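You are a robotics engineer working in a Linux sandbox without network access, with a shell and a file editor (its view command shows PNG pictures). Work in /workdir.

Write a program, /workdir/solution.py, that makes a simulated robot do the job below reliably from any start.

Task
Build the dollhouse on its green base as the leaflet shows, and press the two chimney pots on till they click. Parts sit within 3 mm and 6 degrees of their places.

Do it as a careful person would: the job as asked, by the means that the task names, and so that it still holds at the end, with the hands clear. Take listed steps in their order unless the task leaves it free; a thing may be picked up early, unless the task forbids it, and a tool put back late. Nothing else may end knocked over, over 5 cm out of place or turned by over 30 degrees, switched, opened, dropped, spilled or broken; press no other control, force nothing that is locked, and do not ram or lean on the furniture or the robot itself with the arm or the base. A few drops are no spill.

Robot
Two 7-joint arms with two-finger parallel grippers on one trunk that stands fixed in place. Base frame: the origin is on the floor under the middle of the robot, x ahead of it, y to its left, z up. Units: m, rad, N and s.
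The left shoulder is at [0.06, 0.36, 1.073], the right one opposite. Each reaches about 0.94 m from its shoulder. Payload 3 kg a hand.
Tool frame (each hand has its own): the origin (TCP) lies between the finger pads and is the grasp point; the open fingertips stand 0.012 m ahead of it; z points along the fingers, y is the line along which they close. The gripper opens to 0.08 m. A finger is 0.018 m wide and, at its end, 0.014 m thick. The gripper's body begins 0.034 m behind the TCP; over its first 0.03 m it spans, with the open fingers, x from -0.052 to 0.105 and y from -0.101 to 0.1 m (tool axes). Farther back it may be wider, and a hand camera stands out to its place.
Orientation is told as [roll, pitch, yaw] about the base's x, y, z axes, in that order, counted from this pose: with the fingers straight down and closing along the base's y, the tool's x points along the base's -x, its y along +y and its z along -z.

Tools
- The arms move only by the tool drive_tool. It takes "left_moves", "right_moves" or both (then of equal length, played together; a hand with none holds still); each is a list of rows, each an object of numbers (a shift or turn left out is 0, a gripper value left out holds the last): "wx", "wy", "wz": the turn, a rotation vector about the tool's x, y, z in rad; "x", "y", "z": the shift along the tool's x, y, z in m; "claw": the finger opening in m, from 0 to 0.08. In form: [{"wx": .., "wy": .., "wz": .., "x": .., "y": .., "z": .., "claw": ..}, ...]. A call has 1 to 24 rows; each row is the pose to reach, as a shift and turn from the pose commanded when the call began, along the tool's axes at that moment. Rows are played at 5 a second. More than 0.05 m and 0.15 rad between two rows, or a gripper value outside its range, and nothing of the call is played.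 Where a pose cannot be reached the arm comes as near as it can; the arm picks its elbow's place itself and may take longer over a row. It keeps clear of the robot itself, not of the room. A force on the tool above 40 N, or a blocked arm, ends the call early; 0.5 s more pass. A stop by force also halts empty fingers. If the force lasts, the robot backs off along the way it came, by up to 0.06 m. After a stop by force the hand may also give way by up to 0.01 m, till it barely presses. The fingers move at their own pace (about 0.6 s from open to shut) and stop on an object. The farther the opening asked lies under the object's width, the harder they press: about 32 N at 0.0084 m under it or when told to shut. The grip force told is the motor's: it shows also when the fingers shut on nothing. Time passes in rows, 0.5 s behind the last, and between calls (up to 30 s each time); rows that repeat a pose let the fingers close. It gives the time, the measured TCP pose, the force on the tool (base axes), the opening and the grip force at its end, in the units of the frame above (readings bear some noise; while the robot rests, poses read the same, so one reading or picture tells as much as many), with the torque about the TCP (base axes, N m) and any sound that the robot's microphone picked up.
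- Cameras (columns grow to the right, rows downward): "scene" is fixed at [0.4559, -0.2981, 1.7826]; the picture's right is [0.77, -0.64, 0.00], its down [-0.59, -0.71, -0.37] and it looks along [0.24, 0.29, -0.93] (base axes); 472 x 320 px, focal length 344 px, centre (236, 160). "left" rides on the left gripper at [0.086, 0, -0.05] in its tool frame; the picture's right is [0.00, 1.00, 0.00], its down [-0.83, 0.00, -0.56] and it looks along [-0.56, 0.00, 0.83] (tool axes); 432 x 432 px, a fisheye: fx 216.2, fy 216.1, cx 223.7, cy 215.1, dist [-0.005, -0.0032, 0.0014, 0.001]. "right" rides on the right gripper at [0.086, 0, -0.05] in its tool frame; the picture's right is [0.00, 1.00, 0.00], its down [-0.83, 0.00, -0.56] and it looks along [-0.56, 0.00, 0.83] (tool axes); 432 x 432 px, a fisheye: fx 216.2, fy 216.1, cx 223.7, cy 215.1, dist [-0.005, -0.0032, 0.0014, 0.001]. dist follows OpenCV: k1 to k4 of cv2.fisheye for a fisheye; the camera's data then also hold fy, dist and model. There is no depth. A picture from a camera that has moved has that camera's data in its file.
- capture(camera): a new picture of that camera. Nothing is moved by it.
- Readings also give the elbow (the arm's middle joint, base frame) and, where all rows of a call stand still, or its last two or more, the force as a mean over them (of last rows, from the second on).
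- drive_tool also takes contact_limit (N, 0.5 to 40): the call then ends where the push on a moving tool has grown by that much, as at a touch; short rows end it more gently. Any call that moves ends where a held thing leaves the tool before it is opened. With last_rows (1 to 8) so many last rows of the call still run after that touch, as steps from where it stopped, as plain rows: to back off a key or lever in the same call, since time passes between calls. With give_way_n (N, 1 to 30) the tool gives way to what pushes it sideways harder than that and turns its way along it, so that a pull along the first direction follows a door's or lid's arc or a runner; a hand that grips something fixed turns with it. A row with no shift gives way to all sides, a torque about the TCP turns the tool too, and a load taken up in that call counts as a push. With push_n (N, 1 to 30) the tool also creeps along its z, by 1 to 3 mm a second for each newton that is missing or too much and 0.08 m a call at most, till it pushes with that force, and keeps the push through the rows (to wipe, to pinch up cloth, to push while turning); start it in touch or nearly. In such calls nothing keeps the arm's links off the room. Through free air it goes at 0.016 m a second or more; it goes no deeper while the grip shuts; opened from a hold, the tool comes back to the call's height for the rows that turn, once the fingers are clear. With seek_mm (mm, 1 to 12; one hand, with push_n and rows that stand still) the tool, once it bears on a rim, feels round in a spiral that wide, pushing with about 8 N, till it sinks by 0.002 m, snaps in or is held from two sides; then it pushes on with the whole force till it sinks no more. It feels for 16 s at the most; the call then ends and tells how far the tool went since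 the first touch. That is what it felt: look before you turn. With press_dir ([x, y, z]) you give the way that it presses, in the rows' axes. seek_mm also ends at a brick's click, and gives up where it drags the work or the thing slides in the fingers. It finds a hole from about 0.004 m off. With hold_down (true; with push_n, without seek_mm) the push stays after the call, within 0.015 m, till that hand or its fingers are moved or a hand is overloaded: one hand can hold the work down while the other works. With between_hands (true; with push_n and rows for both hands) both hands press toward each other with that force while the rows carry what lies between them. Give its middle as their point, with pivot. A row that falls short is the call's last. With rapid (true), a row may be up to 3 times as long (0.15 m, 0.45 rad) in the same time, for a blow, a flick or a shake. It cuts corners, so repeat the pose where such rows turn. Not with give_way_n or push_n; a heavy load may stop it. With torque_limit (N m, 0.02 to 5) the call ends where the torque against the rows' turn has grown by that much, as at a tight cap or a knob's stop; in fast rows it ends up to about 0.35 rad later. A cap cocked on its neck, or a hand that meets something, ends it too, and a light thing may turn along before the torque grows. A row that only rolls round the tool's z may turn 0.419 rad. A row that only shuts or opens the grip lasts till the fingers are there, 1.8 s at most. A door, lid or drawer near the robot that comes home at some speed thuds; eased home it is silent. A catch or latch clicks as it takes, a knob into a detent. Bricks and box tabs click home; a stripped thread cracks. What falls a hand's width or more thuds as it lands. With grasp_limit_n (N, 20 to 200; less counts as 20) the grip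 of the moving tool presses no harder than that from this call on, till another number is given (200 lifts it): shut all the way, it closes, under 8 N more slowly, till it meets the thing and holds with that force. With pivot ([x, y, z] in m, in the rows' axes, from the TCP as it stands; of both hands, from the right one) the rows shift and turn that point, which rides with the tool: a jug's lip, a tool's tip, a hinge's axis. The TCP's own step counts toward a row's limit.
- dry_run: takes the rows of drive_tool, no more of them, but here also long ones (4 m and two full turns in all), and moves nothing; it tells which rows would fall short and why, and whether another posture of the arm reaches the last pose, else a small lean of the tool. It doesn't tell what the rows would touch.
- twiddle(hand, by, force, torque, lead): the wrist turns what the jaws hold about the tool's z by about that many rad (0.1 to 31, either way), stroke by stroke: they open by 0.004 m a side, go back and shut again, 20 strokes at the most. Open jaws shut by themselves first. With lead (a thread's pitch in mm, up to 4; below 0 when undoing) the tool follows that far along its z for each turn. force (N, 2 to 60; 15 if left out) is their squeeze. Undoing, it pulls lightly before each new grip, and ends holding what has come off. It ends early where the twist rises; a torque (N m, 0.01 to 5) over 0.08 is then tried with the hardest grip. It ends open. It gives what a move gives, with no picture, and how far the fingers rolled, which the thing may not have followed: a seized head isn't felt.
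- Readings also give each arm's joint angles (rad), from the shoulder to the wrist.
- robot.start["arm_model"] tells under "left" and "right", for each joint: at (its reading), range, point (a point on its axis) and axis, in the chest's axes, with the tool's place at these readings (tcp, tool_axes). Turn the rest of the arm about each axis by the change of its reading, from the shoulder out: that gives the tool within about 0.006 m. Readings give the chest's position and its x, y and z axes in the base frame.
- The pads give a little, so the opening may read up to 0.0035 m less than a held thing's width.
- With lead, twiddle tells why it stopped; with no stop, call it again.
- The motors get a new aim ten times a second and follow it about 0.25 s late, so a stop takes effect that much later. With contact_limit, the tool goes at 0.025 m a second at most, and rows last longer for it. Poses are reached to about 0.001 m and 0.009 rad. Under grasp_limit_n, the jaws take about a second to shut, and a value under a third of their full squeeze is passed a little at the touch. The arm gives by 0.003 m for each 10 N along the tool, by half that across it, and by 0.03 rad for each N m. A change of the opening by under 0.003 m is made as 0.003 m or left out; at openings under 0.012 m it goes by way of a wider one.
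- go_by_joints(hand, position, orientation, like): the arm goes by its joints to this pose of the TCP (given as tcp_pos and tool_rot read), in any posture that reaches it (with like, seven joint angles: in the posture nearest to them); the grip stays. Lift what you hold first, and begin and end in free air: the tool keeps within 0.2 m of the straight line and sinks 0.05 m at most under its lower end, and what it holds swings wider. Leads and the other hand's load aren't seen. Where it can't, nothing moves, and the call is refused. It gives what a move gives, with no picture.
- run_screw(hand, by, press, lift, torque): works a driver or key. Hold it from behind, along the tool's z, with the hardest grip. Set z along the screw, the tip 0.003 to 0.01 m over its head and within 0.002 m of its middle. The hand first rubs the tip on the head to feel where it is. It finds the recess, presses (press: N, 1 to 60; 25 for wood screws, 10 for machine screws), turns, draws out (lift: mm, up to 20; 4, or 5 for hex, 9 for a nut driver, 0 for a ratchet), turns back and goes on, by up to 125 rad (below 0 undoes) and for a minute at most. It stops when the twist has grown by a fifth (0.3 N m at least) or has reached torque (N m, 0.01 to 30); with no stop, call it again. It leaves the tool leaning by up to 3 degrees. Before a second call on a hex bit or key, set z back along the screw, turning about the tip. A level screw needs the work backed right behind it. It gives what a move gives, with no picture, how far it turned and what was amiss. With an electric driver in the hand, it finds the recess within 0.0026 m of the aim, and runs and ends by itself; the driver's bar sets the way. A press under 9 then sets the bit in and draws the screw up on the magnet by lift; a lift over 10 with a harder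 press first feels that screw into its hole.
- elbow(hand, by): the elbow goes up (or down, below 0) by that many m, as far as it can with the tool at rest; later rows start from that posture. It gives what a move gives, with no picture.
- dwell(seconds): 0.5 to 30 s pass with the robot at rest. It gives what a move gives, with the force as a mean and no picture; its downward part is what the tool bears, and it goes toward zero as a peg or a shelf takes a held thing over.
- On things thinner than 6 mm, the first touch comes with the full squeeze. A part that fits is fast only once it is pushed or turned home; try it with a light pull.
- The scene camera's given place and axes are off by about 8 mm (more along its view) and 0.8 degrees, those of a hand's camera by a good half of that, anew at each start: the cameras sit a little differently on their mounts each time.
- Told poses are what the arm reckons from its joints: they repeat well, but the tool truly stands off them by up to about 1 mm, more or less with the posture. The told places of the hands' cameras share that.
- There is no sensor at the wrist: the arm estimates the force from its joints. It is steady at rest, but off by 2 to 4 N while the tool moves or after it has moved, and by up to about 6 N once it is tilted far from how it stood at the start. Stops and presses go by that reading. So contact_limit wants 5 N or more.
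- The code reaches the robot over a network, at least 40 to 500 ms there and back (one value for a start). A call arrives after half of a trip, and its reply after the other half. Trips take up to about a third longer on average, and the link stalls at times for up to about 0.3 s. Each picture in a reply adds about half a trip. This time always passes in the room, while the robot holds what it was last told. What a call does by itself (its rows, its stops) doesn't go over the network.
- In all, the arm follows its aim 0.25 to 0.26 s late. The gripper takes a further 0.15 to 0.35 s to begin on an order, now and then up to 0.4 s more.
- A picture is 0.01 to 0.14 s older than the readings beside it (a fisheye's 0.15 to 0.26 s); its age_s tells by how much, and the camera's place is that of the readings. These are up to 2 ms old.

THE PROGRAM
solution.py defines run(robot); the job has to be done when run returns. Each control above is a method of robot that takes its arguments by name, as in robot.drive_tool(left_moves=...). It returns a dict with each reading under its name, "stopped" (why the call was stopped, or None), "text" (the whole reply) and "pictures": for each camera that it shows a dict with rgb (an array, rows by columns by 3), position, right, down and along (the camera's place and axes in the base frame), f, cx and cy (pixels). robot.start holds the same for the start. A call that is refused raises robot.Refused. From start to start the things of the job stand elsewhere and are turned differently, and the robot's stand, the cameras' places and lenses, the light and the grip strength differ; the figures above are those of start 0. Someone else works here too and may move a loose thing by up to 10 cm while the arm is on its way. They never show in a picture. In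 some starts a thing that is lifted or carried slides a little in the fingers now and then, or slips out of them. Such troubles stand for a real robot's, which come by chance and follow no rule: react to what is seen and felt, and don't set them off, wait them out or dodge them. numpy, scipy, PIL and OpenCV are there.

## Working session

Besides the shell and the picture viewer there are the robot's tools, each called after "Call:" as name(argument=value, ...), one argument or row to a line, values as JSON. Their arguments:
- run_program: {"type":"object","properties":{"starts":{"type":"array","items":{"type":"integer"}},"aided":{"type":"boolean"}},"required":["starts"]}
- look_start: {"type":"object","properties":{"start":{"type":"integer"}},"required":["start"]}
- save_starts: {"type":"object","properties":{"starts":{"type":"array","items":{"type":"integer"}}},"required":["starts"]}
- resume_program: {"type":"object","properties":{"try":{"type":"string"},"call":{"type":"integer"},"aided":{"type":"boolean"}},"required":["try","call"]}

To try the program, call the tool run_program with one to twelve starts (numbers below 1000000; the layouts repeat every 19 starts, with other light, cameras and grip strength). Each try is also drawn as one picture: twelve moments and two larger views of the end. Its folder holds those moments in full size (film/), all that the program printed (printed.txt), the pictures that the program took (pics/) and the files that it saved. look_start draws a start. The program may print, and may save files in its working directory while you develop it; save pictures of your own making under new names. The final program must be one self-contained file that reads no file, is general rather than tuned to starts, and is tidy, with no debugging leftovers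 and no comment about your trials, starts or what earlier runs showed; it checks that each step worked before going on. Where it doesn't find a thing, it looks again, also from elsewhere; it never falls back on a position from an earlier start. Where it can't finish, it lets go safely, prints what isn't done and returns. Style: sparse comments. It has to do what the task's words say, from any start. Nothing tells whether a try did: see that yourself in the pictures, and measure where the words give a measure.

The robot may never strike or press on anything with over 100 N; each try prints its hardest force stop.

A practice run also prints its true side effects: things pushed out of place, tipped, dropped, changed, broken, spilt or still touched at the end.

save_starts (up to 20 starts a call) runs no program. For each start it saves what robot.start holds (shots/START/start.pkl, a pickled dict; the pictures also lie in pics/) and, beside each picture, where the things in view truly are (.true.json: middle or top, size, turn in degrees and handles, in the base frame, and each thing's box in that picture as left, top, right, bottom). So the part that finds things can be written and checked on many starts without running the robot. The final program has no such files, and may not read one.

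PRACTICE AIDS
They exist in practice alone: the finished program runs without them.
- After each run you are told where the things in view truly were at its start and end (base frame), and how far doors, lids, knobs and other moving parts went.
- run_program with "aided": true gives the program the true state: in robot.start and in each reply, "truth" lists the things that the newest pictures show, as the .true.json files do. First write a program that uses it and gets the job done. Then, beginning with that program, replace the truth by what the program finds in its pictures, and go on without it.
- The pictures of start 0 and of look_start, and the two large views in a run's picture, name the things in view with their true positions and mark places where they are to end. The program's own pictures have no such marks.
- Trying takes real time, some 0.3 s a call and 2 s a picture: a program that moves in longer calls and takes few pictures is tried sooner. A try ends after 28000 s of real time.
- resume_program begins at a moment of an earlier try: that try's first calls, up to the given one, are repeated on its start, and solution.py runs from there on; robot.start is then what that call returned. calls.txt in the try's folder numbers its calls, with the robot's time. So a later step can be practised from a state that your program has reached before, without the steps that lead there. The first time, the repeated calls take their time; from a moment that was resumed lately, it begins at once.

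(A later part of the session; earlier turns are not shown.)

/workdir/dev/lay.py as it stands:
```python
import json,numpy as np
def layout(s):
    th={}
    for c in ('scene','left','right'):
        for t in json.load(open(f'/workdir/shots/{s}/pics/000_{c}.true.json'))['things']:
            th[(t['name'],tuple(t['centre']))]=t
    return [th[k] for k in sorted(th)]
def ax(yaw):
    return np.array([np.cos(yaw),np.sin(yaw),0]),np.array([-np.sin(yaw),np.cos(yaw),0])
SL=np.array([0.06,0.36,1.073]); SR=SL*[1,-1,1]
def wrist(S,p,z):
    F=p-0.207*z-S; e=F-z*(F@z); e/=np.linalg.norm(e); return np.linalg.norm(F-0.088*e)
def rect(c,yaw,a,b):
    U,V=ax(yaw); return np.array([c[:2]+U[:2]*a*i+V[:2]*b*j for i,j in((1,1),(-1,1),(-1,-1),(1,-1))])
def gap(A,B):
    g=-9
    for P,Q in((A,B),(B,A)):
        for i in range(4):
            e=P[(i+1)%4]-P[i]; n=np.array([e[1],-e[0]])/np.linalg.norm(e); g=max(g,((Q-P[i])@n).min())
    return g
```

```bash
cd /workdir && cat src/g_task.py src/z_dev.py build.py
```

```text
# ---------------------------------------------------------------- building

SURVEY = [((0.60, 0.41), np.pi, 0), ((0.60, 0.25), np.pi, 0), ((0.58, 0.06), np.pi - 0.3, 0), ((0.70, 0.18), np.pi / 2, 0),
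          ((0.74, 0.03), -0.3, 0.36), ((0.79, 0.23), 0, 0.4), ((0.80, 0.41), 0, 0.4)]
SETTLED = (0.006, 0.006, 0.0007, 0.003, 0.003, 0.05)
SEATED = (0.002, 0.002, 0.002, 0.02, 0.02, 0.02)
SLIDES = np.array([1, 0, 1, 0, 1, 0])
NEW_HOLD, KNOWN_HOLD = (0.0015, 0.0005, 0.001, 0.004, 0.012, 0.005), (0.0004, 0.0005, 0.0003, 0.004, 0.002, 0.005)
ENTRY = {DOOR: 0.064, WINDOW: 0.044, FLOOR: 0.007, POT: 0.010}
PROBES = np.array([(0, 0), (0, 0), (1, 0), (-1, 0), (0, 1), (0, -1), (1, 1), (-1, -1), (1, -1), (-1, 1)]) * 1.4 * MM


def mm(x, y, z):
    return frame(np.array([x, y, z]) * MM)


def root_of(body):
    return root_of(body.carrier) if body.carrier else body


def levelled(body):
    return flat(*body.T[:2, 3], body.level, yaw_of(body.T))


def misfit(body, T):
    """How far the body's corners are from where pose T would put them."""
    return norm(apply(body.T, body.shape.corners) - apply(T, body.shape.corners), axis=1).max()


def between_pads(T):
    """What is left of a deviation in the tool's frame once the pads have centred the part."""
    return twisted(np.eye(4), twist_between(np.eye(4), T) * SLIDES)


class Builder:
    def __init__(self, robot):
        self.left, self.right = Arm(robot, 'left'), Arm(robot, 'right')
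        self.scene = scene = Scene()
        self.base = scene.base
        left, right = self.left, self.right
        self.steps = [(right, [scene.stairs], mm(27, -2, 18))]
        for z, wall in ((18, scene.door_wall), (97, scene.window_wall)):
            self.steps += [(left, [wall], mm(0, 46, z)),
                           (left, [scene.door], mm(-48, 46, z + 10)) if wall is scene.door_wall
                           else (left, scene.windows, mm(-48, 46, z + 30)),
                           (left, scene.windows, mm(48, 46, z + 30)),
                           (left, scene.side_walls, mm(91, -4, z)), (left, scene.side_walls, mm(-91, -4, z)),
                           (left, scene.inner_walls, mm(0, -4, z)), (right, scene.floors, mm(0, 0, z + 70))]
        self.steps += [(right, [scene.roof], mm(0, 0, 176))] + [(right, scene.pots, mm(x, 0, 233.3)) for x in (-68, 68)]

    def build(self):
        if not resume(self):  # DEV
            pass  # DEV
        self.scene.world or self.survey()
        while self.steps:
            checkpoint(self)  # DEV
            arm, kind, seat = self.steps[0]
            self.park(self.left if arm is self.right else self.right)
            part, grasp = self.pick(arm, [p for p in kind if p.carrier is not self.base], seat)
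            self.place(arm, part, grasp, seat)
            self.steps.pop(0)
        self.park(self.right)

    # ---- getting about

    def clear_height(self, arm, *poses):
        """The TCP's height at which hand and load pass over all that is near the way."""
        way = np.linspace(poses[0][:2, 3], poses[-1][:2, 3], 15)
        top, below = TABLE + 0.09, 0.016
        for body in self.scene.world:
            corners = apply(body.T, body.shape.corners)
            if body is arm.load:
                below = max(below, *(T[2, 3] - apply(T @ inv(arm.T), corners)[:, 2].min() for T in poses))
            elif norm(way - corners[:, :2].mean(0), axis=1).min() < body.shape.radius + 0.14:
                top = max(top, corners[:, 2].max())
        return top + below + 0.018

    def travel(self, arm, goal, claw=None):
        height = self.clear_height(arm, arm.T, goal)
        up, over = (shifted(T, max(height - T[2, 3], 0) * UP) for T in (arm.T, goal))
        if not arm.move(up, up, over, over, goal, claw=claw, rest=2):
            raise Trouble(f'the {arm.side} hand met something on its way')

    def park(self, arm):
        goal = frame((0.48, 0.40 * arm.sign, 1.0), hand_axes(0.6 * arm.sign))
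        if norm(arm.T[:3, 3] - goal[:3, 3]) > 0.02:
            self.travel(arm, goal)

    # ---- looking

    def survey(self):
        views = []
        for arm in (self.left, self.right):
            for (x, y), heading, lean in SURVEY:
                heading *= arm.sign
                self.travel(arm, arm.viewpoint((x, y * arm.sign, 1.03), heading,
                                               lean * np.array([np.cos(heading), np.sin(heading)])), 0.08)
                views.append(arm.look())
                record('survey', views[-1], self)  # DEV
            balance(arm, views[-len(SURVEY):])
            if arm is self.left:
                self.park(arm)
        missing = self.scene.read_survey(views)
        if missing:
            raise Trouble('not found: ' + ', '.join(missing))

    def observe(self, arm, body, hold=KNOWN_HOLD):
        """Fits a thing on the table, and the hand's load, to a new picture; False if it has moved."""
        view, before, world = arm.look(), body.T, self.scene.world
        record('pre ' + body.name, view, self)  # DEV
        edges = fit([view], [Free(body, SETTLED, levelled(body))], world, (5, 2.5, 1.3), self.scene.marks(body))
        there = support(edges)[0] > 0.42 and misfit(body, before) < 6 * MM
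        txt = ['see', body.name, '%.2f/%d' % support(edges), fmt(twist_between(before, body.T))]  # DEV
        if not there:
            body.T = before
        if arm.load:
            free = Free(arm.hold, hold, arm.T @ between_pads(arm.hold.local))
            edges = fit([view], [free], world, (5, 2.5, 1.3), [arm.load])
            txt += ['held %.2f/%d' % support(edges), fmt(twist_between(np.eye(4), arm.hold.local))]  # DEV
        record('post', view, self)  # DEV
        note(*txt)  # DEV
        return there

    def search(self, arm, body):
        """Looks for a thing that has been moved."""
        x, y = body.T[:2, 3]
        bearing = np.arctan2(y - arm.shoulder[1], x - arm.shoulder[0])
        views = []
        for turn in (-0.35, 0.35, 0, -0.7, 0.7):
            out = np.array([np.cos(bearing), np.sin(bearing)])
            eye = body.T[:2, 3] - 0.06 * out + 0.25 * turn * out[::-1] * [-1, 1]
            goal = arm.viewpoint((*eye, 1.03), bearing, 0.5 * out)
            self.travel(arm, shifted(goal, max(self.clear_height(arm, goal) - goal[2, 3], 0) * UP))
            views.append(arm.look())
            record('search ' + body.name, views[-1], self)  # DEV
            if len(views) > 2 and self.scene.find(body, views, ((x - 0.22, x + 0.22), (y - 0.22, y + 0.22))):
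                note('  found', body.name, 'moved by', np.round((body.T[:2, 3] - [x, y]) / MM))  # DEV
                return
        raise Trouble(f'the {body.name} is not to be found')

    # ---- picking

    def choose(self, arm, parts, seat):
        plans = [(*plan_grasp(arm, part, self.base.T @ seat, self.scene.world), part) for part in parts]
        bias = [3 * k if part.shape is not FLOOR else 100 * part.T[0, 3] for k, part in enumerate(parts)]
        _, grasp, pose, room, part = plans[np.argmin([plan[0] + b for plan, b in zip(plans, bias)])]
        if grasp is None:
            raise Trouble(f'no grasp on the {part.name} is in reach')
        note('==', part.name, 'lean %.0f room %.1f' % (np.degrees(np.arccos(-pose[2, 2])), room / MM))  # DEV
        return part, grasp, inv(part.T) @ pose

    def pick(self, arm, parts, seat):
        for _ in range(6):
            part, grasp, hold = self.choose(arm, parts, seat)
            root, pose = root_of(part), part.T @ hold
            self.travel(arm, shifted(pose, np.clip(self.clear_height(arm, pose) - pose[2, 3], 0.05, 0.11) * UP), grasp.opening)
            if not self.observe(arm, root):
                self.search(arm, root)
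                continue
            pose = part.T @ hold
            arm.move(shifted(pose, (arm.T[2, 3] - pose[2, 3] - 0.01) * UP), rest=0)
            if arm.move(pose, speed=0.025, contact_limit=8) and self.observe(arm, root):
                if self.grip(arm, part, grasp, hold):
                    return part, grasp
            arm.set_fingers(grasp.opening)
            arm.rise(0.06, speed=0.05)
        raise Trouble(f'the {part.name} could not be picked up')

    def grip(self, arm, part, grasp, hold):
        arm.set_fingers(0)
        note('  grip %.1f' % (arm.width / MM), fmt(twist_between(arm.T, part.T @ hold)))  # DEV
        if not -3.5 * MM < arm.width - grasp.width < 2 * MM:
            return False
        arm.hold.local = between_pads(inv(arm.T) @ part.T @ hold)
        part.carrier, part.local = arm.hold, inv(grasp.pose)
        arm.load, arm.grip_width = part, arm.width
        if not arm.rise(0.025, speed=0.03, rest=0):
            raise Trouble(f'the {part.name} is stuck')
        return True

    # ---- placing

    def hand_pose(self, arm, seat, offset=(0, 0, 0)):
        """The hand's pose that puts its load at the seat, with an offset in the house's axes."""
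        return self.base.T @ frame(offset) @ seat @ inv(arm.hold.local @ arm.load.local)

    def offsets(self, part, seat):
        """Where the part's lower corners are, counted from their seated places in the house's axes."""
        low, high = part.shape.low, part.shape.high
        corners = [(x, y, low[2]) for x in (low[0], high[0]) for y in (low[1], high[1])]
        return apply(inv(self.base.T) @ part.T, corners) - apply(seat, corners)

    def place(self, arm, part, grasp, seat):
        shape = part.shape
        if shape is POT:
            seat = inv(self.base.T) @ facing(arm, self.base.T @ seat)
        entry = ENTRY.get(shape, 0.008)
        aside = np.array([0, -3 * MM * (shape in (SIDE_WALL, INNER_WALL)), 0])
        goal = self.hand_pose(arm, seat)
        above = max(self.clear_height(arm, goal) - goal[2, 3], entry + 0.025)
        vantage = {FLOOR: (-0.05, 0, 0.09), ROOF: (0, -0.08, 0.05)}.get(shape, (0, 0, above))
        for _ in range(3):
            self.travel(arm, self.hand_pose(arm, seat, vantage))
            if self.observe(arm, self.base, NEW_HOLD):
                break
            self.search(arm, self.base)
        arm.move(self.hand_pose(arm, seat, aside + (above - 0.008) * UP), speed=0.1)
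        if not arm.move(self.hand_pose(arm, seat, aside + (entry + 9 * MM) * UP), speed=0.025, contact_limit=8):
            raise Trouble('touch on the way down')
        for probe in PROBES:
            probe = np.r_[probe, 0]
            self.align(arm, seat, probe + (entry + 3 * MM) * UP)
            arm.move(self.hand_pose(arm, seat, probe + (grasp.early - 1 * MM) * UP), speed=0.01, contact_limit=8)
            height = self.offsets(part, seat)[:, 2].mean()
            note('  height %.1f' % (height / MM), arm.force)  # DEV
            if shape is POT:
                for _ in range(10):
                    arm.rise(-1.5 * MM, speed=0.01)
                    note('  press', fmt(twist_between(self.base.T @ seat, part.T)), arm.force)  # DEV
                    if 'click' in arm.text or arm.force[2] > 30:
                        break
                arm.rise(arm.force[2] * 0.3 * MM)
                break
            if height < grasp.early + 2.5 * MM:
                break
            arm.move(self.hand_pose(arm, seat, probe + (entry + 6 * MM) * UP), speed=0.03)
        else:
            raise Trouble(f'the {part.name} does not go in')
        if shape is STAIRS:
            self.slide_base(arm, seat)
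        arm.load = None
        arm.set_fingers(grasp.opening)
        part.carrier, part.local = self.base, seat
        arm.rise(0.05, speed=0.05, rest=2)
        self.observe(arm, self.base)
        view = arm.look()
        edges = fit([view], [Free(part, SEATED)], self.scene.world)
        note('  check %.2f/%d' % support(edges), fmt(twist_between(seat, part.local)))  # DEV
        part.local = seat

    def align(self, arm, seat, offset):
        for _ in range(4):
            goal = self.hand_pose(arm, seat, offset)
            arm.move(shifted(goal, 6 * MM * UP), goal, speed=0.03, rest=2)
            self.observe(arm, self.base)
            note('  off', fmt(twist_between(self.base.T @ seat, arm.load.T)))  # DEV
            if norm((self.offsets(arm.load, seat) - offset)[:, :2], axis=1).max() < 0.7 * MM:
                return

    def slide_base(self, arm, seat):
        hold = inv(self.base.T) @ arm.T
        path = plan_site(self.left, self.right, self.base, [b for b in self.scene.world if b is not arm.load])
        ok = arm.move(*[T @ hold for T in path[2:-1:2] + path[-2:]], speed=0.03)
        note('  slide', ok, len(path), fmt(twist_between(self.base.T, path[-1])), arm.force)  # DEV
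        self.base.T = arm.T @ inv(hold)


def run(robot):
    builder = Builder(robot)
    try:
        builder.build()
    except (Trouble, Dropped) as trouble:
        print('Not finished:', repr(trouble))
import os, pickle, time
DEV = dict(t=0, calls=0, n=0, log=None, truth=None, cpu=time.process_time())
def fmt(tw): return '[%.1f %.1f %.1f|%.0f %.0f %.0f]' % tuple(np.array(tw) * 1e3)
def note(*a):
    if DEV['log'] is None: DEV['log'] = open('log.txt' if DEV.get('live') else os.devnull, 'w')
    print('%5.0f c%d v%d' % (DEV['t'], DEV['calls'], DEV['n'] - 1), *a, file=DEV['log'], flush=True)
    if not DEV.get('live') and not DEV.get('quiet'): print(*a)
def trace(arm, reply):
    DEV['live'] = True
    if reply is not arm.robot.start: DEV['calls'] += 1
    DEV['t'] = reply.get('t', DEV['t'])
    if reply.get('pictures'): DEV['pic'] = reply['pictures'].get(arm.side); DEV['truth'] = reply.get('truth')
    if reply.get('stopped'): note('  STOP', str(reply['stopped']).replace('the force on the tool changed by as much as was asked','touch').split('; the commanded')[0][:150], arm.force)
    for line in arm.text.split('\n'):
        if reply is not arm.robot.start and not line.startswith(('t:', 'left', 'right', 'chest', 'stopped', 'camera')) and line.strip() and not reply.get('pictures'): note('  TEXT', line[:160])
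def _state(b):
    S = b.scene; al = S.loose + S.riders
    return dict(bodies=[(x.local.copy(), x.carrier.carrier.side if x.carrier in (b.left.hold, b.right.hold) else al.index(x.carrier) if x.carrier else None) for x in al],
                world=[al.index(x) for x in S.world if x in al], steps=len(b.steps), calls=DEV['calls'],
                arms={a.side: (a.mount_error.copy(), a.tint.copy(), a.T.copy(), a.width, a.hold.local.copy()) for a in (b.left, b.right)})
def _restore(b, st):
    S = b.scene; al = S.loose + S.riders
    for x, (local, c) in zip(al, st['bodies']):
        x.local, x.carrier = local.copy(), None if c is None else getattr(b, c).hold if isinstance(c, str) else al[c]
    S.world = [al[k] for k in st['world']]; b.steps = b.steps[len(b.steps) - st['steps']:]
    for a in (b.left, b.right): a.mount_error, a.tint = st['arms'][a.side][:2]; a.hold.local = st['arms'][a.side][4]
def record(label, view, b):
    if not DEV.get('live'): return
    os.makedirs('rec', exist_ok=True)
    if label.startswith('post'):
        pickle.dump(_state(b), open('rec/%03d.post' % (DEV['n'] - 1), 'wb')); return
    pickle.dump(dict(label=label, pic=DEV['pic'], side=view.arm.side, state=_state(b), truth=DEV['truth']), open('rec/%03d.pk' % DEV['n'], 'wb')); DEV['n'] += 1
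def checkpoint(b):
    pickle.dump(_state(b), open('rec/step%02d.st' % (18 - len(b.steps)), 'wb')); note('#### step', 18 - len(b.steps), 'cpu %.0f' % (time.process_time() - DEV['cpu']))
def resume(b):
    os.makedirs('rec', exist_ok=True)
    if RESUME and b.left.robot.start.get('t', 0) > 1:
        st = pickle.loads(RESUME); _restore(b, st); DEV['calls'] = st['calls']; return True
RESUME = None
import glob,sys,re
final='final' in sys.argv
out=''
for f in sorted(glob.glob('/workdir/src/*.py')):
    if final and 'z_dev' in f: continue
    out+=''.join(l for l in open(f) if not(final and l.rstrip().endswith('# DEV')))
for a in sys.argv[1:]:
    if a.endswith('.st'): out+='RESUME = %r\n'%open(a,'rb').read()
open('/workdir/solution.py','w').write(out); compile(out,'s','exec'); print(len(out.splitlines()),'lines')
```

```bash
cd /workdir && cat src/c_vision.py src/d_scene.py
```

```text
# ---------------------------------------------------------------- seeing

MOUNT = frame((0.086, 0, -0.05), np.array([[0, -0.8274, -0.5617], [1, 0, 0], [0, -0.5617, 0.8274]]))


class View:
    """A hand camera's picture. The arm holds the camera's calibration."""

    def __init__(self, picture, arm, hand=None):
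        axes = np.column_stack([picture['right'], picture['down'], picture['along']])
        self.told = frame(picture['position'], Rotation.from_matrix(axes).as_matrix())
        self.arm, self.hand, self.error = arm, hand, np.zeros(6)
        self.focal = np.array([picture['f'], picture['fy']])
        self.centre = np.array([picture['cx'], picture['cy']])
        self.lens = np.r_[np.array(picture['dist'])[::-1], 1]
        self.rgb, self.maps = picture['rgb'][:, :, :3].astype(np.float32), {}
        red, green, blue = np.moveaxis(np.log(cv2.GaussianBlur(self.rgb, (0, 0), 0.7) + 5), 2, 0)
        self.tones = np.dstack([red - green, blue - green, green])

    @property
    def T(self):
        return twisted(self.told, self.arm.mount_error + self.error)

    def project(self, points):
        p = apply(inv(self.T), points)
        r = np.hypot(p[..., 0], p[..., 1]) + 1e-12
        angle = np.arctan2(r, p[..., 2])
        bent = angle * np.polyval(self.lens, np.minimum(angle, 1.3) ** 2)
        return self.centre + self.focal * p[..., :2] * (bent / r)[..., None]

    def rays(self, pixels):
        q = (pixels - self.centre) / self.focal
        angle = bent = norm(q, axis=-1) + 1e-12
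        for _ in range(3):
            angle = bent / np.polyval(self.lens, angle ** 2)
        return np.concatenate([q * (np.sin(angle) / bent)[..., None], np.cos(angle)[..., None]], -1) @ self.T[:3, :3].T

    def shows(self, pixels, margin=0):
        """Inside the lens circle and above the gripper's body."""
        u, v = np.moveaxis(pixels - self.centre, -1, 0)
        height, width = self.rgb.shape[:2]
        return ((np.hypot(u, v) < 218 - margin) & (v < 138 - u * u / 900 - margin) & (pixels[..., 1] > margin)
                & (pixels[..., 0] > margin) & (pixels[..., 0] < width - 1 - margin))

    def behind_fingers(self, pixels):
        u, v = np.moveaxis(pixels - self.centre, -1, 0)
        return (v > 45) & (abs(u) > 60)

    def likeness(self, colour):
        shade, light, spread = (np.float32(v) for v in PALETTE[colour])
        tones = self.tones - np.float32(self.arm.tint)
        lit = np.clip((tones[..., 2:] - shade[2]) / (light[2] - shade[2]), 0, 1)
        off = (((tones - shade - lit * (light - shade)) / np.float32([*spread, 0.15])) ** 2).sum(2)
        return 1 / (1 + off / 8) ** 4

    def map(self, colour):
        """How surely each pixel has this colour rather than that of the table or a rack."""
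        if 'ground' not in self.maps:
            self.maps['ground'] = np.maximum(self.likeness('other'), self.likeness('brown'))
        if colour not in self.maps:
            like = self.likeness(colour)
            self.maps[colour] = like / (like + 0.05 + self.maps['ground'] * (COLOUR[colour] > 1))
        return self.maps[colour]

    def has(self, colours, at):
        values = np.zeros(at.shape[:-1], np.float32)
        for k in set(colours):
            values[colours == k] = sample(self.map(NAMES[k]), at[colours == k])
        return values

    def cast(self, rays, bodies):
        """Range, body, solid, colour and normal of what each ray meets first."""
        n, eye = len(rays), self.T[:3, 3]
        reach, which, solid = np.full(n, np.inf), np.full(n, -1), np.full(n, -1)
        colour, normal = np.zeros(n, int), np.zeros((n, 3))
        for k, body in enumerate(list(bodies) + [self.hand] * bool(self.hand)):
            T, shape = body.T, body.shape
            to = apply(T, shape.middle) - eye
            near = np.flatnonzero(norm(to - np.maximum(rays @ to, 0)[:, None] * rays, axis=1) < shape.radius)
            t, s, face = shape.cast(apply(inv(T), eye), rays[near] @ T[:3, :3])
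            first = t < reach[near]
            hit = near[first]
            reach[hit], which[hit], solid[hit] = t[first], k, s[first]
            colour[hit], normal[hit] = shape.colours[s[first]], face[first] @ T[:3, :3].T
        return reach, which, solid, colour, normal


def sample(image, at):
    grid = at.reshape(-1, 2).astype(np.float32)
    count = len(grid)
    grid = np.resize(grid, (count // 1000 + 1, 1000, 2))
    values = cv2.remap(image, grid, None, cv2.INTER_LINEAR, borderMode=cv2.BORDER_REPLICATE)
    return values.reshape(-1, *image.shape[2:])[:count].reshape(at.shape[:-1] + image.shape[2:])


class Edges:
    """The edge points of one body that a view should show, and the colours on both sides."""

    def __init__(self, view, body, world):
        self.view, self.body = view, body
        T, shape, eye = body.T, body.shape, view.T[:3, 3]
        points = apply(T, shape.points)
        tangents, face_a, face_b = (v @ T[:3, :3].T for v in (shape.tangents, shape.face_a, shape.face_b))
        sight = unit(points - eye)
        front_a, front_b = (face_a * sight).sum(1) < 0, (face_b * sight).sum(1) < 0
        crease = front_a & front_b & ((face_a * face_b).sum(1) < 0.6)
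        pixels = view.project(points)
        along = (view.project(points + 1e-4 * tangents) - pixels) / 1e-4
        across = unit(along[:, ::-1] * [1, -1])
        outward = view.project(points + 1e-4 * np.where(shape.is_hole[:, None], face_b, face_a + face_b)) - pixels
        across *= np.sign((across * outward).sum(1) + 1e-12)[:, None]
        usable = np.where(shape.is_hole, (face_a * sight).sum(1) < -0.3, crease | (front_a != front_b))
        k = np.flatnonzero(usable & view.shows(pixels, 5) & (norm(along, axis=1) > 250))
        probes = np.vstack([pixels[k] - 2 * across[k], pixels[k] + 2 * across[k], pixels[k]])
        (_, _, reach), *sides = (np.split(v, 3) for v in view.cast(view.rays(probes), world))
        which, solid, colour, normal = sides
        own = [(which[i] == world.index(body)) & (solid[i] == shape.owner[k]) for i in (0, 1)]
        seam = (colour[0] == colour[1]) & ((normal[0] * normal[1]).sum(1) > 0.8)
        clear = reach > norm(points[k] - eye, axis=1) - 0.7 * MM
        by_hand = (which[0] == len(world)) | (which[1] == len(world))
        good = np.where(shape.is_hole[k], own[0], own[0] & ~seam & (own[1] == crease[k])) & clear & ~by_hand
        k = k[good]
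        self.index, self.local, self.across = k, shape.points[k], across[k]
        self.inside, self.outside, self.is_hole = colour[0][good], colour[1][good], shape.is_hole[k]
        self.weight = np.minimum(norm(along[k], axis=1) * 2.5 * MM / 4, 1.5)

    def scan(self, reach):
        """Finds the likeliest places of each edge point across its edge."""
        view, across = self.view, self.across
        self.origin = view.project(apply(self.body.T, self.local))
        steps = np.arange(-reach - 2.5, reach + 2.6, 0.5)
        line = self.origin[:, None] + steps[:, None] * across[:, None]
        side = (across[:, ::-1] * [1, -1])[:, None] * np.where(self.is_hole, 0.4, 1.2)[:, None, None]
        profile = sum(sample(view.rgb, line + k * side) for k in (-1, 0, 1)) / 3
        change = profile[:, 6:-4] + profile[:, 7:-3] - profile[:, 4:-6] - profile[:, 3:-7]
        slope = norm(change, axis=2)
        strength = slope / (norm(profile[:, 5:-5], axis=2) + 40)
        strength = strength ** 2 / (strength ** 2 + 0.12 ** 2)
        darker = profile[:, 9:-1].sum(2) < 0.9 * profile[:, 1:-9].sum(2)
        strength *= np.where(self.is_hole[:, None], darker, self.plausible(line[:, 1:-9], line[:, 9:-1]))
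        strength *= view.shows(line[:, 5:-5], 2)
        left, mid, right = slope[:, :-2], slope[:, 1:-1], slope[:, 2:]
        peaks = np.where((mid > left) & (mid >= right), strength[:, 1:-1], 0)
        places = steps[6:-6] + 0.25 * np.clip((right - left) / np.maximum(2 * mid - left - right, 1e-6), -1, 1)
        best = np.argsort(-peaks, axis=1)[:, :4]
        self.places, self.odds = np.take_along_axis(places, best, 1), np.take_along_axis(peaks, best, 1)

    def plausible(self, inner, outer):
        has = self.view.has
        beyond = np.where(self.outside[:, None] > 1, has(self.outside, outer), 1 - has(self.inside, outer))
        return (0.12 + 0.88 * has(self.inside, inner)) * (0.3 + 0.7 * beyond)

    def match(self, blur):
        """Each point's way to its edge in px, and the belief in it."""
        self.points = apply(self.body.T, self.local)
        pixels = self.view.project(self.points)
        gaps = self.places - ((pixels - self.origin) * self.across).sum(1)[:, None]
        odds = self.odds * np.exp(-0.5 * (gaps / blur) ** 2)
        total = odds.sum(1) + 1e-9
        return pixels, (odds * gaps).sum(1) / total, total / (total + 0.12)


class Free:
    """A pose to be fitted, with the spread (m, rad; its own axes) that it may have about its guess."""

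    def __init__(self, body, spread, guess=None):
        self.body, self.spread = body, np.array(spread, float)
        self.guess = body.T if guess is None else guess


def fit(views, free, world, blurs=(4, 2, 1), seen=None, calibrate=False):
    """Moves the free bodies till their edges lie on those in the views; gives the edges."""
    seen = seen or [b for b in world if any(b.rides_on(f.body) for f in free)]
    arms = list({id(v.arm): v.arm for v in views}.values()) * calibrate
    loose = views * (len(views) > 1)
    spreads = ([f.spread for f in free] + [[0.006] * 3 + [0.02] * 3] * len(arms)
               + [[0.0004] * 3 + [0.0012] * 3] * len(loose))
    stiffness = 1 / np.concatenate(spreads) ** 2
    for blur in blurs:
        edges = [e for e in (Edges(v, b, world) for v in views for b in seen) if len(e.local)]
        for e in edges:
            e.scan(3 * blur)
        for sharp in (1, 0.85, 0.7, 0.6, 0.6):
            H = np.diag(stiffness)
            g = -stiffness * np.concatenate([twist_between(f.guess, f.body.T) for f in free]
                                            + [a.mount_error for a in arms] + [v.error for v in loose])
            for e in edges:
                pixels, gap, belief = e.match(blur * sharp)
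                pull = np.column_stack([((e.view.project(e.points + 1e-5 * axis) - pixels) * e.across).sum(1)
                                        for axis in np.eye(3)]) / 1e-5

                def lever(T):
                    return np.hstack([pull @ T[:3, :3], np.cross(e.points - T[:3, 3], pull) @ T[:3, :3]])

                J = np.zeros((len(gap), len(spreads), 6))
                movers = [k for k, f in enumerate(free) if e.body.rides_on(f.body)]
                for k in movers:
                    J[:, k] = lever(free[k].body.T)
                if arms:
                    J[:, len(free) + arms.index(e.view.arm)] = -lever(e.view.T)
                if loose:
                    J[:, len(free) + len(arms) + loose.index(e.view)] = -lever(e.view.T)
                J = J.reshape(len(gap), -1)
                weight = belief * e.weight / max(blur, 1) ** 2
                H += J.T @ (J * weight[:, None])
                g += J.T @ (weight * gap)
            steps = iter(np.linalg.solve(H, g).reshape(-1, 6))
            for f in free:
                f.body.T = twisted(f.body.T, next(steps))
            for a in arms:
                a.mount_error = a.mount_error + next(steps)
            for v in loose:
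                v.error = v.error + next(steps)
    for f, spread in zip(free, np.sqrt(np.diag(inv(H))).reshape(-1, 6)):
        f.doubt = spread
    return edges


def support(edges, body=None):
    """The share of edge points that lie on a fitting edge in the pictures, and their number."""
    edges = [e for e in edges if body is None or e.body is body]
    count = sum(e.weight.sum() for e in edges)
    return sum(e.match(0.8)[2] @ e.weight for e in edges) / max(count, 1), count


def top_view(views, colour, z, xs, ys):
    """A colour's mean map on a level plane; what stands at that height is sharp in it."""
    points = np.stack(np.broadcast_arrays(xs[None], ys[:, None], z), -1)
    total, weights = 0, 1e-3
    for view in views:
        pixels = view.project(points)
        steep = np.maximum(-unit(points - view.T[:3, 3])[..., 2], 0)
        weight = view.shows(pixels) * ~view.behind_fingers(pixels) * steep ** 4
        total, weights = total + weight * sample(view.map(colour), pixels), weights + weight
    return (total / (weights + 0.05)).astype(np.float32)


def candidates(body, layers, views, world, area, count):
    """Poses on the table where the outlines of the body and its riders best match the colours."""
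    cell = 2 * MM
    xs, ys = (np.arange(low, high, cell) for low, high in area)
    solids = [(s.colour, apply(inv(body.T) @ b.T, s.corners)) for b in world if b.rides_on(body) for s in b.shape.solids]
    half = int(max(norm(corners[:, :2], axis=1).max() for _, corners in solids) / cell) + 7
    yaws = np.radians(np.arange(0, 360, 4 if body.shape is not POT else 360))
    scores = np.zeros((len(yaws), len(ys), len(xs)), np.float32)
    for colour, z in layers:
        outlines = [corners[corners[:, 2] > z * MM] for c, corners in solids if c == colour]
        outlines = [corners for corners in outlines if len(corners)]
        seen = top_view(views, colour, body.T[2, 3] + z * MM, xs, ys)
        for score, yaw in zip(scores, yaws if outlines else ()):
            inside = np.zeros((2 * half + 1,) * 2, np.uint8)
            for corners in outlines:
                cells = (corners @ rot(yaw * UP).T)[:, :2] / cell + half
                cv2.fillConvexPoly(inside, cv2.convexHull(np.int32(cells * 16)), 1, shift=4)
            ring = cv2.dilate(inside, cv2.getStructuringElement(cv2.MORPH_ELLIPSE, (11, 11))) - inside
            rim = inside * cv2.dilate(ring, np.ones((9, 9)))
            kernel = (inside / inside.sum() + rim / rim.sum()) / 2 - ring / ring.sum()
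            score += cv2.filter2D(seen, -1, kernel, borderType=cv2.BORDER_CONSTANT)
    poses = []
    for _ in range(count):
        k, j, i = np.unravel_index(scores.argmax(), scores.shape)
        poses.append((flat(xs[i], ys[j], body.T[2, 3], yaws[k]), scores[k, j, i] / len(layers)))
        scores[abs(wrap(yaws - yaws[k])) < 1.2, max(j - 9, 0):j + 10, max(i - 9, 0):i + 10] = -1
    return poses


# ---------------------------------------------------------------- finding the things

WORK_AREA = ((0.54, 0.99), (-0.60, 0.50))
ON_TABLE = (0.02, 0.02, 0.0004, 0.002, 0.002, 0.15)


class Trouble(Exception):
    pass


class Scene:
    """All known things. Parts ride on their racks, in a hand or on the house's base."""

    def __init__(self):
        def thing(name, shape, height, *layers):
            body = Body(name, shape, flat(0, 0, TABLE + height * MM))
            body.level, body.layers = body.T[2, 3], layers
            return body

        def rider(name, shape, rack, x=0, y=0, z=0):
            return Body(name, shape, frame(np.array([x, y, z]) * MM), rack)

        self.base = thing('base', BASE, 0, ('green', 17))
        self.floors = [thing('floor', FLOOR, 18, ('wood', 8)) for _ in range(2)]
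        self.roof = thing('roof', ROOF, 18, ('slate', 3), ('brick', 55))
        self.pots = [thing('chimney pot', POT, 0, ('clay', 17)) for _ in range(2)]
        holder = thing('stair holder', STAIR_HOLDER, 14, ('red', 8), ('red', 52))
        long_rack = thing('long rack', LONG_RACK, 14, ('pink', 66), ('white', 32))
        short_rack = thing('short rack', SHORT_RACK, 14, ('yellow', 67), ('blue', 67))
        self.stairs = rider('staircase', STAIRS, holder)
        self.door_wall = rider('door wall', DOOR_WALL, long_rack)
        self.window_wall = rider('window wall', WINDOW_WALL, long_rack, y=50)
        self.door = rider('door', DOOR, long_rack, -102, -63.3, -6)
        self.windows = [rider('window', WINDOW, long_rack, x, -63.3, -6) for x in (102, 34, -34)]
        self.side_walls = [rider('side wall', SIDE_WALL, short_rack, x) for x in (95, 19, -19, -95)]
        self.inner_walls = [rider('inner wall', INNER_WALL, short_rack, x) for x in (57, -57)]
        self.loose = [self.base, *self.floors, self.roof, long_rack, short_rack, holder, *self.pots]
        self.riders = [self.stairs, self.door_wall, self.window_wall, self.door, *self.windows,
                       *self.side_walls, *self.inner_walls]
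        self.world = []

    def group(self, body):
        return [b for b in self.loose + self.riders if b.rides_on(body)]

    def marks(self, body):
        """The parts of a group that tell its pose; racks are too faint and inserts sit loosely."""
        vague = ('brown', 'white') if body is self.base else ('brown',)
        return [b for b in self.group(body) if b.shape.solids[0].colour not in vague]

    def find(self, body, views, area=WORK_AREA, blurs=(5, 2.5, 1.3), least=0.5):
        """Searches the views for a thing that stands on the table."""
        group, before = self.group(body), body.T
        others = [b for b in self.world if b not in group]
        found = []

        def taken():
            return any(outline_gap(body, body.T, b) < -0.012 for b in others if not b.carrier)

        for pose, score in candidates(body, body.layers, views, group, area, 12):
            body.T = flat(*pose[:3, 3], self.upright_yaw(body, yaw_of(pose)))
            if taken() or score < 0.1 or len(found) == 4 or (found and score < 0.65 * found[0][2]):
                continue
            middle = pose[None, :3, 3]
            near = sorted(views, key=lambda v: norm(v.project(middle)[0] - v.centre) / 400 + norm(v.T[:3, 3] - middle))[:4]
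            errors = [v.error for v in near]
            share, count = support(fit(near, [Free(body, ON_TABLE)], others + group, blurs, self.marks(body)))
            for v, error in zip(near, errors):
                v.error = error
            found.append((share * (count > 12) * (not taken()), body.T, score))
        note('find', body.name, [(round(float(a), 2), round(float(c), 2)) for a, b, c in found])  # DEV
        share, body.T, _ = max(found, key=lambda f: f[0], default=(0, before, 0))
        if share < least:
            body.T = before
            return False
        self.world = others + group
        return True

    @staticmethod
    def upright_yaw(body, yaw):
        """Of a symmetric thing's two headings, the one with its back away from the robot."""
        return yaw - np.pi * (np.sin(yaw) > 0) if body.shape in (ROOF, SHORT_RACK) else yaw

    def read_survey(self, views):
        """Calibrates the cameras on the big flat things and finds the rest; gives what is missing."""
        self.world = []
        for body in self.loose[:3]:
            self.find(body, views, blurs=(8, 4, 2), least=0.2)
        if self.world:
            self.calibrate(views, (8, 5, 3))
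        self.world = []
        missing = [body.name for body in self.loose if not self.find(body, views)]
        if not missing:
            self.calibrate(views, (2, 1))
        return missing

    def calibrate(self, views, blurs):
        things = [b for b in self.loose if b in self.world]
        return fit(views, [Free(b, ON_TABLE) for b in things], self.world, blurs,
                   [b for thing in things for b in self.marks(thing)], calibrate=True)


def balance(arm, views):
    """Sets a camera's tint from the green of the base."""
    tones = np.vstack([v.tones[40:270, 60:380].reshape(-1, 3) for v in views])
    green = tones[(tones[:, 0] < -0.03) & (tones[:, 1] < -0.35) & (tones[:, 2] > 4.2)]
    if len(green) > 1500:
        arm.tint = np.median(green, axis=0) - BASE_GREEN
```

```bash
cd /workdir && cat dev/why.py dev/feas.py dev/rec.py dev/brief.sh dev/lib.py; ls; ls runs; nproc
```

```text
from rec import *
def at(run,k):
    b=Builder(FR()); lib._restore(b,pickle.load(open('/workdir/runs/%s/rec/step%02d.st'%(run,k),'rb'))); return b
def why(b,arm,part,seat,every=1):
    W=b.scene.world; seat=b.base.T@seat
    for g in grasps_for(part.shape)[::every]:
        o=[]
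        for T in (part.T@g.approach,shifted(seat,g.early*UP)@g.pose):
            gs=[(hand_gap(arm,T,g.opening,part,[x]),x.name) for x in W if x is not part]; m=min(gs)
            o.append('reach %.0f gap %.1f %-12s'%(stretch(arm,T)*1e3,m[0]*1e3,m[1]))
        print('lean %2.0f'%np.degrees(np.arccos(-g.pose[2,2])),g.pose[:3,3]*1e3,*o)
if __name__=='__main__':
    b=at('015_start21',3); why(b,b.left,b.scene.windows[0],b.steps[0][2],2)
    b=at('015_start21',9); why(b,b.left,b.scene.windows[0],b.steps[0][2],2)
    b=at('015_start0',7); why(b,b.right,min(b.scene.floors,key=lambda f:f.T[0,3]),b.steps[0][2])
from rec import *
from lay import layout
ROOFS=pickle.load(open('roofs.pk','rb'))
def builder(s):
    b=Builder(FR()); S=b.scene; tr=from_truth(layout(s)); g=lambda n:sorted([b.T for b in tr if b.name==n],key=lambda T:T[0,3])
    S.base.T=g('house base')[0]; S.floors[0].T,S.floors[1].T=g('house floor'); T=ROOFS[s][0]; S.roof.T=flat(*T[:2,3],0.738,yaw_of(T))
    S.loose[4].T=g('door wall')[0]; a,c=g('inner wall'); S.loose[5].T=flat(*(a+c)[:3,3]/2,yaw_of(a)); S.loose[6].T=g('staircase')[0]
    S.pots[0].T=flat(.68,-.44,.72); S.pots[1].T=flat(.76,-.48,.72); S.world=S.loose+S.riders; return b
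def ends(b,arm,part,seat):
    """least reach with room, at the part and at its seat"""
    W=b.scene.world; seat=b.base.T@seat; seat=facing(arm,seat) if part.shape is POT else seat; out=[]
    for f in (lambda g:(facing(arm,part.T) if part.shape is POT else part.T)@g.approach, lambda g:shifted(seat,g.early*UP)@g.pose):
        best='XX'
        for g in sorted(grasps_for(part.shape),key=lambda g:stretch(arm,f(g))):
            if hand_gap(arm,f(g),g.opening,part,W)>0.001: best='%d@%d'%(stretch(arm,f(g))*1e3-600,round(np.degrees(np.arccos(-g.pose[2,2])))); break
        out.append(best)
    return out
if __name__=='__main__':
  for s in map(int,sys.argv[1:]):
    b=builder(s); out=[]; f=b.scene.floors[0]
    for k,(arm,kind,seat) in enumerate(b.steps):
        part=[p for p in kind if p.carrier is not b.base][0]
        if k in(0,1,3,4,7,8,10,14,15,16): e=ends(b,arm,part,seat); out.append(part.name[:3]+':'+(e[0]+'>' if k in(0,3,7,10,14) else '')+e[1])
        part.carrier=b.base; part.local=seat
        if k==0: b.base.T=plan_site(b.left,b.right,b.base,b.scene.world)[-1]; out=['%.0f'%(site_strain(b.left,b.right,b.base.T)*1e3)]
    print(s,'[%.0f %.0f %.0f] gap %.0f'%(*b.base.T[:2,3]*1e3,np.degrees(yaw_of(b.base.T)),outline_gap(b.base,b.base.T,Body('',FLOOR,builder(s).scene.floors[0].T))*1e3),*out)
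from lib import *
class FR:
    def __init__(s): s.start={k+'_'+n:v for k in('left','right') for n,v in dict(tcp_pos=[0,0,0],tool_rot=[0,0,0],contact_force=[0,0,0],width=0).items()}
trace=lambda *a:None
import lib; lib.trace=trace
def load(run,n,post=True):
    run=run if '/' in run else '/workdir/runs/'+run
    d=pickle.load(open('%s/rec/%03d.pk'%(run,n),'rb')); st=d['state']; f='%s/rec/%03d.post'%(run,n)
    if post and os.path.exists(f): st=pickle.load(open(f,'rb'))
    b=Builder(FR()); lib._restore(b,st)
    for a in (b.left,b.right):
        a.T,a.width=st['arms'][a.side][2:4]; a.load=next((x for x in b.scene.world if x.carrier is a.hold),None)
    arm=getattr(b,d['side']); v=View(d['pic'],arm,Body('fingers',finger_shape(arm.width),arm.T)); v.name='%d %s'%(n,d['label']); v.truth=d['truth']
    return b,arm,v
def edges_of(b,v,bodies=None):
    E=[e for e in (Edges(v,x,b.scene.world) for x in bodies or b.scene.world if x.shape.solids[0].colour!='brown') if len(e.local)]
    for e in E: e.scan(4)
    return E
if __name__=='__main__':
    run=sys.argv[1]; ims=[]; s=2; crop=(0,0,432,380); raw=False
    for a in sys.argv[2:]:
        if a[0]=='s': s=int(a[1:])
        elif a[0]=='c': crop=eval(a[1:])
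        elif a=='raw': raw=not raw
        else:
            b,arm,v=load(run,int(a)); ims.append(draw(v,[] if raw else edges_of(b,v),s,crop))
    save('/workdir/v/a.png',tile(ims,min(len(ims),max(1,1800//ims[0].shape[1]))))
#!/bin/bash
# brief log: one line per step
awk '/####/{printf "\n"; next} /find /{next} /==/{printf "%s %s %s%s L%s r%s:", $2,$3,$5,($6=="lean"?"":substr($6,1,1)),$(NF-2),$NF; next}
/ see /{ for(i=4;i<=NF;i++) if($i ~ /^0\.[0-9][0-9]\//){printf " %s%s",($(i-1)=="held"?"h":""),substr($i,3,2)}; next}
/ off /{printf " o"; next} / grip /{printf " G%s",$5; next} / height /{printf " H%s",$5; next} / check /{ $1=$2=$3=$4=""; sub(/^ +/,""); printf " C%s",$0; next} / press /{printf " p"; next}
{ $1=$2=$3=""; sub(/^ +/,""); printf " <%s>",substr($0,1,110)}' /workdir/runs/$1/log.txt; echo
import pickle,glob,os,sys,time
_src=''.join(open(f).read() for f in sorted(glob.glob('/workdir/src/*.py')))
exec(compile(_src,'src','exec'))
np.set_printoptions(precision=2,suppress=True,linewidth=170)
class FA:
    def __init__(s): s.mount_error=np.zeros(6); s.tint=np.zeros(3)
FINGERS=lambda w: Shape([Solid('other',[(x,s*(w/2+y),z) for x in(-11,11) for y,z in((-1,14),(16,14),(27,-25),(27,-36),(-1,-36))]) for s in(-1,1)])
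def loadv(f,arm):
    d=pickle.load(open(f,'rb')); v=View(d['pic'],arm); v.name=os.path.basename(f)[:-4]; v.truth=d.get('truth')
    v.hand=Body('hand',FINGERS(d.get('w',0.08)*1e3),v.told@inv(MOUNT)); return v
def save(p,im): cv2.imwrite(p,np.ascontiguousarray(im[:,:,::-1]))
def tile(ims,cols):
    h=max(i.shape[0] for i in ims); w=max(i.shape[1] for i in ims)
    M=np.zeros((h*((len(ims)+cols-1)//cols),w*cols,3),np.uint8)
    for k,i in enumerate(ims): M[k//cols*h:k//cols*h+i.shape[0],k%cols*w:k%cols*w+i.shape[1]]=i
    return M
def draw(v,edges,s=2,crop=None,found=False):
    im=cv2.resize(v.rgb.astype(np.uint8),None,fx=s,fy=s,interpolation=cv2.INTER_CUBIC)
    for e in edges:
        if e.view is not v: continue
        px,gap,b=e.match(0.8)
        for p,g,bb,a in zip(px,gap,b,e.across):
            q=((p+0.5)*s-0.5)*16
            cv2.circle(im,tuple(int(x) for x in q.round()),12,(0,255,255) if bb>0.5 else (255,0,255),-1,cv2.LINE_AA,4)
    if crop is not None: im=im[max(0,crop[1])*s:crop[3]*s,max(0,crop[0])*s:crop[2]*s]
    im=im.copy(); cv2.putText(im,getattr(v,'name',''),(3,14),0,0.5,(255,255,0)); return im
def around(v,body,pad=12):
    p=v.project(apply(body.T,body.shape.corners)); return [int(x) for x in np.r_[p.min(0)-pad,p.max(0)+pad]]
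def ortho(v,o,ex,ey,w,h,res=0.0002,grid=0.01):
    a,b=np.meshgrid((np.arange(int(round(w/res)))+.5)*res,(np.arange(int(round(h/res)))+.5)*res)
    uv=v.project(np.array(o)+a[...,None]*np.array(ex)+b[...,None]*np.array(ey)).astype(np.float32)
    im=cv2.remap(v.rgb.astype(np.uint8),uv,None,cv2.INTER_CUBIC)
    if grid:
        n=int(round(grid/res))
        for dx in (-1,0):
            for dy in (-1,0): im[n+dx::n,n+dy::n]=(0,255,255)
    return im
def from_truth(truth):
    out=[]
    for t in truth:
        n=t['name']; x,y,z=t['centre']; yaw=np.radians(t['yaw']); foot=t['foot_top_z'][0]
        sh={'house base':BASE,'house floor':FLOOR,'door wall':DOOR_WALL,'window wall':WINDOW_WALL,'side wall':SIDE_WALL,'inner wall':INNER_WALL,'toy door':DOOR,'toy window':WINDOW,'staircase':globals().get('STAIRS')}[n]
        if sh is None: continue
        if n in('side wall','inner wall'): yaw-=np.pi/2
        out.append(Body(n,sh,flat(x,y,foot-sh.low[2],yaw)))
    return out
def planes_report(E,shape,free_bodies):
    """LSQ for plane offsets (tied when coplanar), per-body pose and a brightness bias"""
    key=lambda n,p:(tuple(np.round(n,2)+0.0),round(float(n@p)*1e3,1))
    idx={};rows=[];rhs=[];W=[]
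    bs=[b for b in free_bodies if b.shape is shape]
    for e in E:
        if e.body.shape is not shape: continue
        px,gap,bel=e.match(1.2); T=e.body.T
        pull=np.column_stack([((e.view.project(e.points+1e-5*a)-px)*e.across).sum(1) for a in np.eye(3)])/1e-5@T[:3,:3]*1e-3
        con=np.tanh((sample(e.view.rgb,px-2*e.across).sum(1)-sample(e.view.rgb,px+2*e.across).sum(1))/150)
        for i,k in enumerate(e.index):
            r={'bias':con[i]}; p=shape.points[k]
            if shape.is_hole[k]:
                c=np.round((p+shape.face_b[k]*(0.005 if shape is POT else 0.0031))*1e3)
                r[('hx',c[0],c[1])]=pull[i,0]; r[('hy',c[0],c[1])]=pull[i,1]; r['hr']=-pull[i]@shape.face_b[k]; r[key(UP,p)]=pull[i,2]
            else:
                M=inv(np.array([shape.face_a[k],shape.face_b[k],shape.tangents[k]]))
                rnd=len(shape.solids[shape.owner[k]].planes)>12
                for j,n in enumerate((shape.face_a[k],shape.face_b[k])):
                    kk=key(n,p) if not rnd or abs(n[2])>.99 else ('round',int(shape.owner[k]),round(n[2],1)+0.)
                    r[kk]=r.get(kk,0)+pull[i]@M[:,j]
            b=bs.index(e.body)
            r[('p',b,0)]=pull[i,0]; r[('p',b,1)]=pull[i,1]; r[('p',b,2)]=np.cross(p,pull[i])[2]*10
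            rows.append({idx.setdefault(a,len(idx)):x for a,x in r.items()}); rhs.append(gap[i]); W.append(bel[i]*e.weight[i])
    A=np.zeros((len(rows),len(idx)))
    for i,r in enumerate(rows): A[i,list(r)]=list(r.values())
    W=np.array(W); H=A.T@(A*W[:,None])+np.diag([0.01 if k[0]=='p' else 0.5 for k in idx]); x=np.linalg.solve(H,A.T@(W*np.array(rhs))); n=(A!=0).T@W
    out=[]
    for k,i in sorted(idx.items(),key=str):
        if k[0]=='p' or n[i]<8: continue
        if isinstance(k[0],tuple):
            a=int(np.argmax(np.abs(k[0])))
            if abs(k[0][a])>.99: out.append('%s%s %.1f>%.1f'%('+-'[int(k[0][a]<0)],'xyz'[a],k[1]*k[0][a],(k[1]+x[i])*k[0][a]))
            else: out.append('%s %.1f%+.1f'%([float(q) for q in k[0]],k[1],x[i]))
        else: out.append('%s %+.2f'%(k if isinstance(k,str) else ' '.join(str(q) for q in k),x[i]))
    return '; '.join(out)
build.py
dev
mont.py
pics
runs
shots
solution.py
src
start0
up.py
v
002_start6
003_start0
004_start0
005_start0
006_start0
007_start0
008_start0
009_start0
010_start0
011_start0
011_start27
011_start4
012_start21
012_start41
012_start62
012_start83
013_start0
013_start21
014_start0
014_start21
015_start0
015_start21
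2
```

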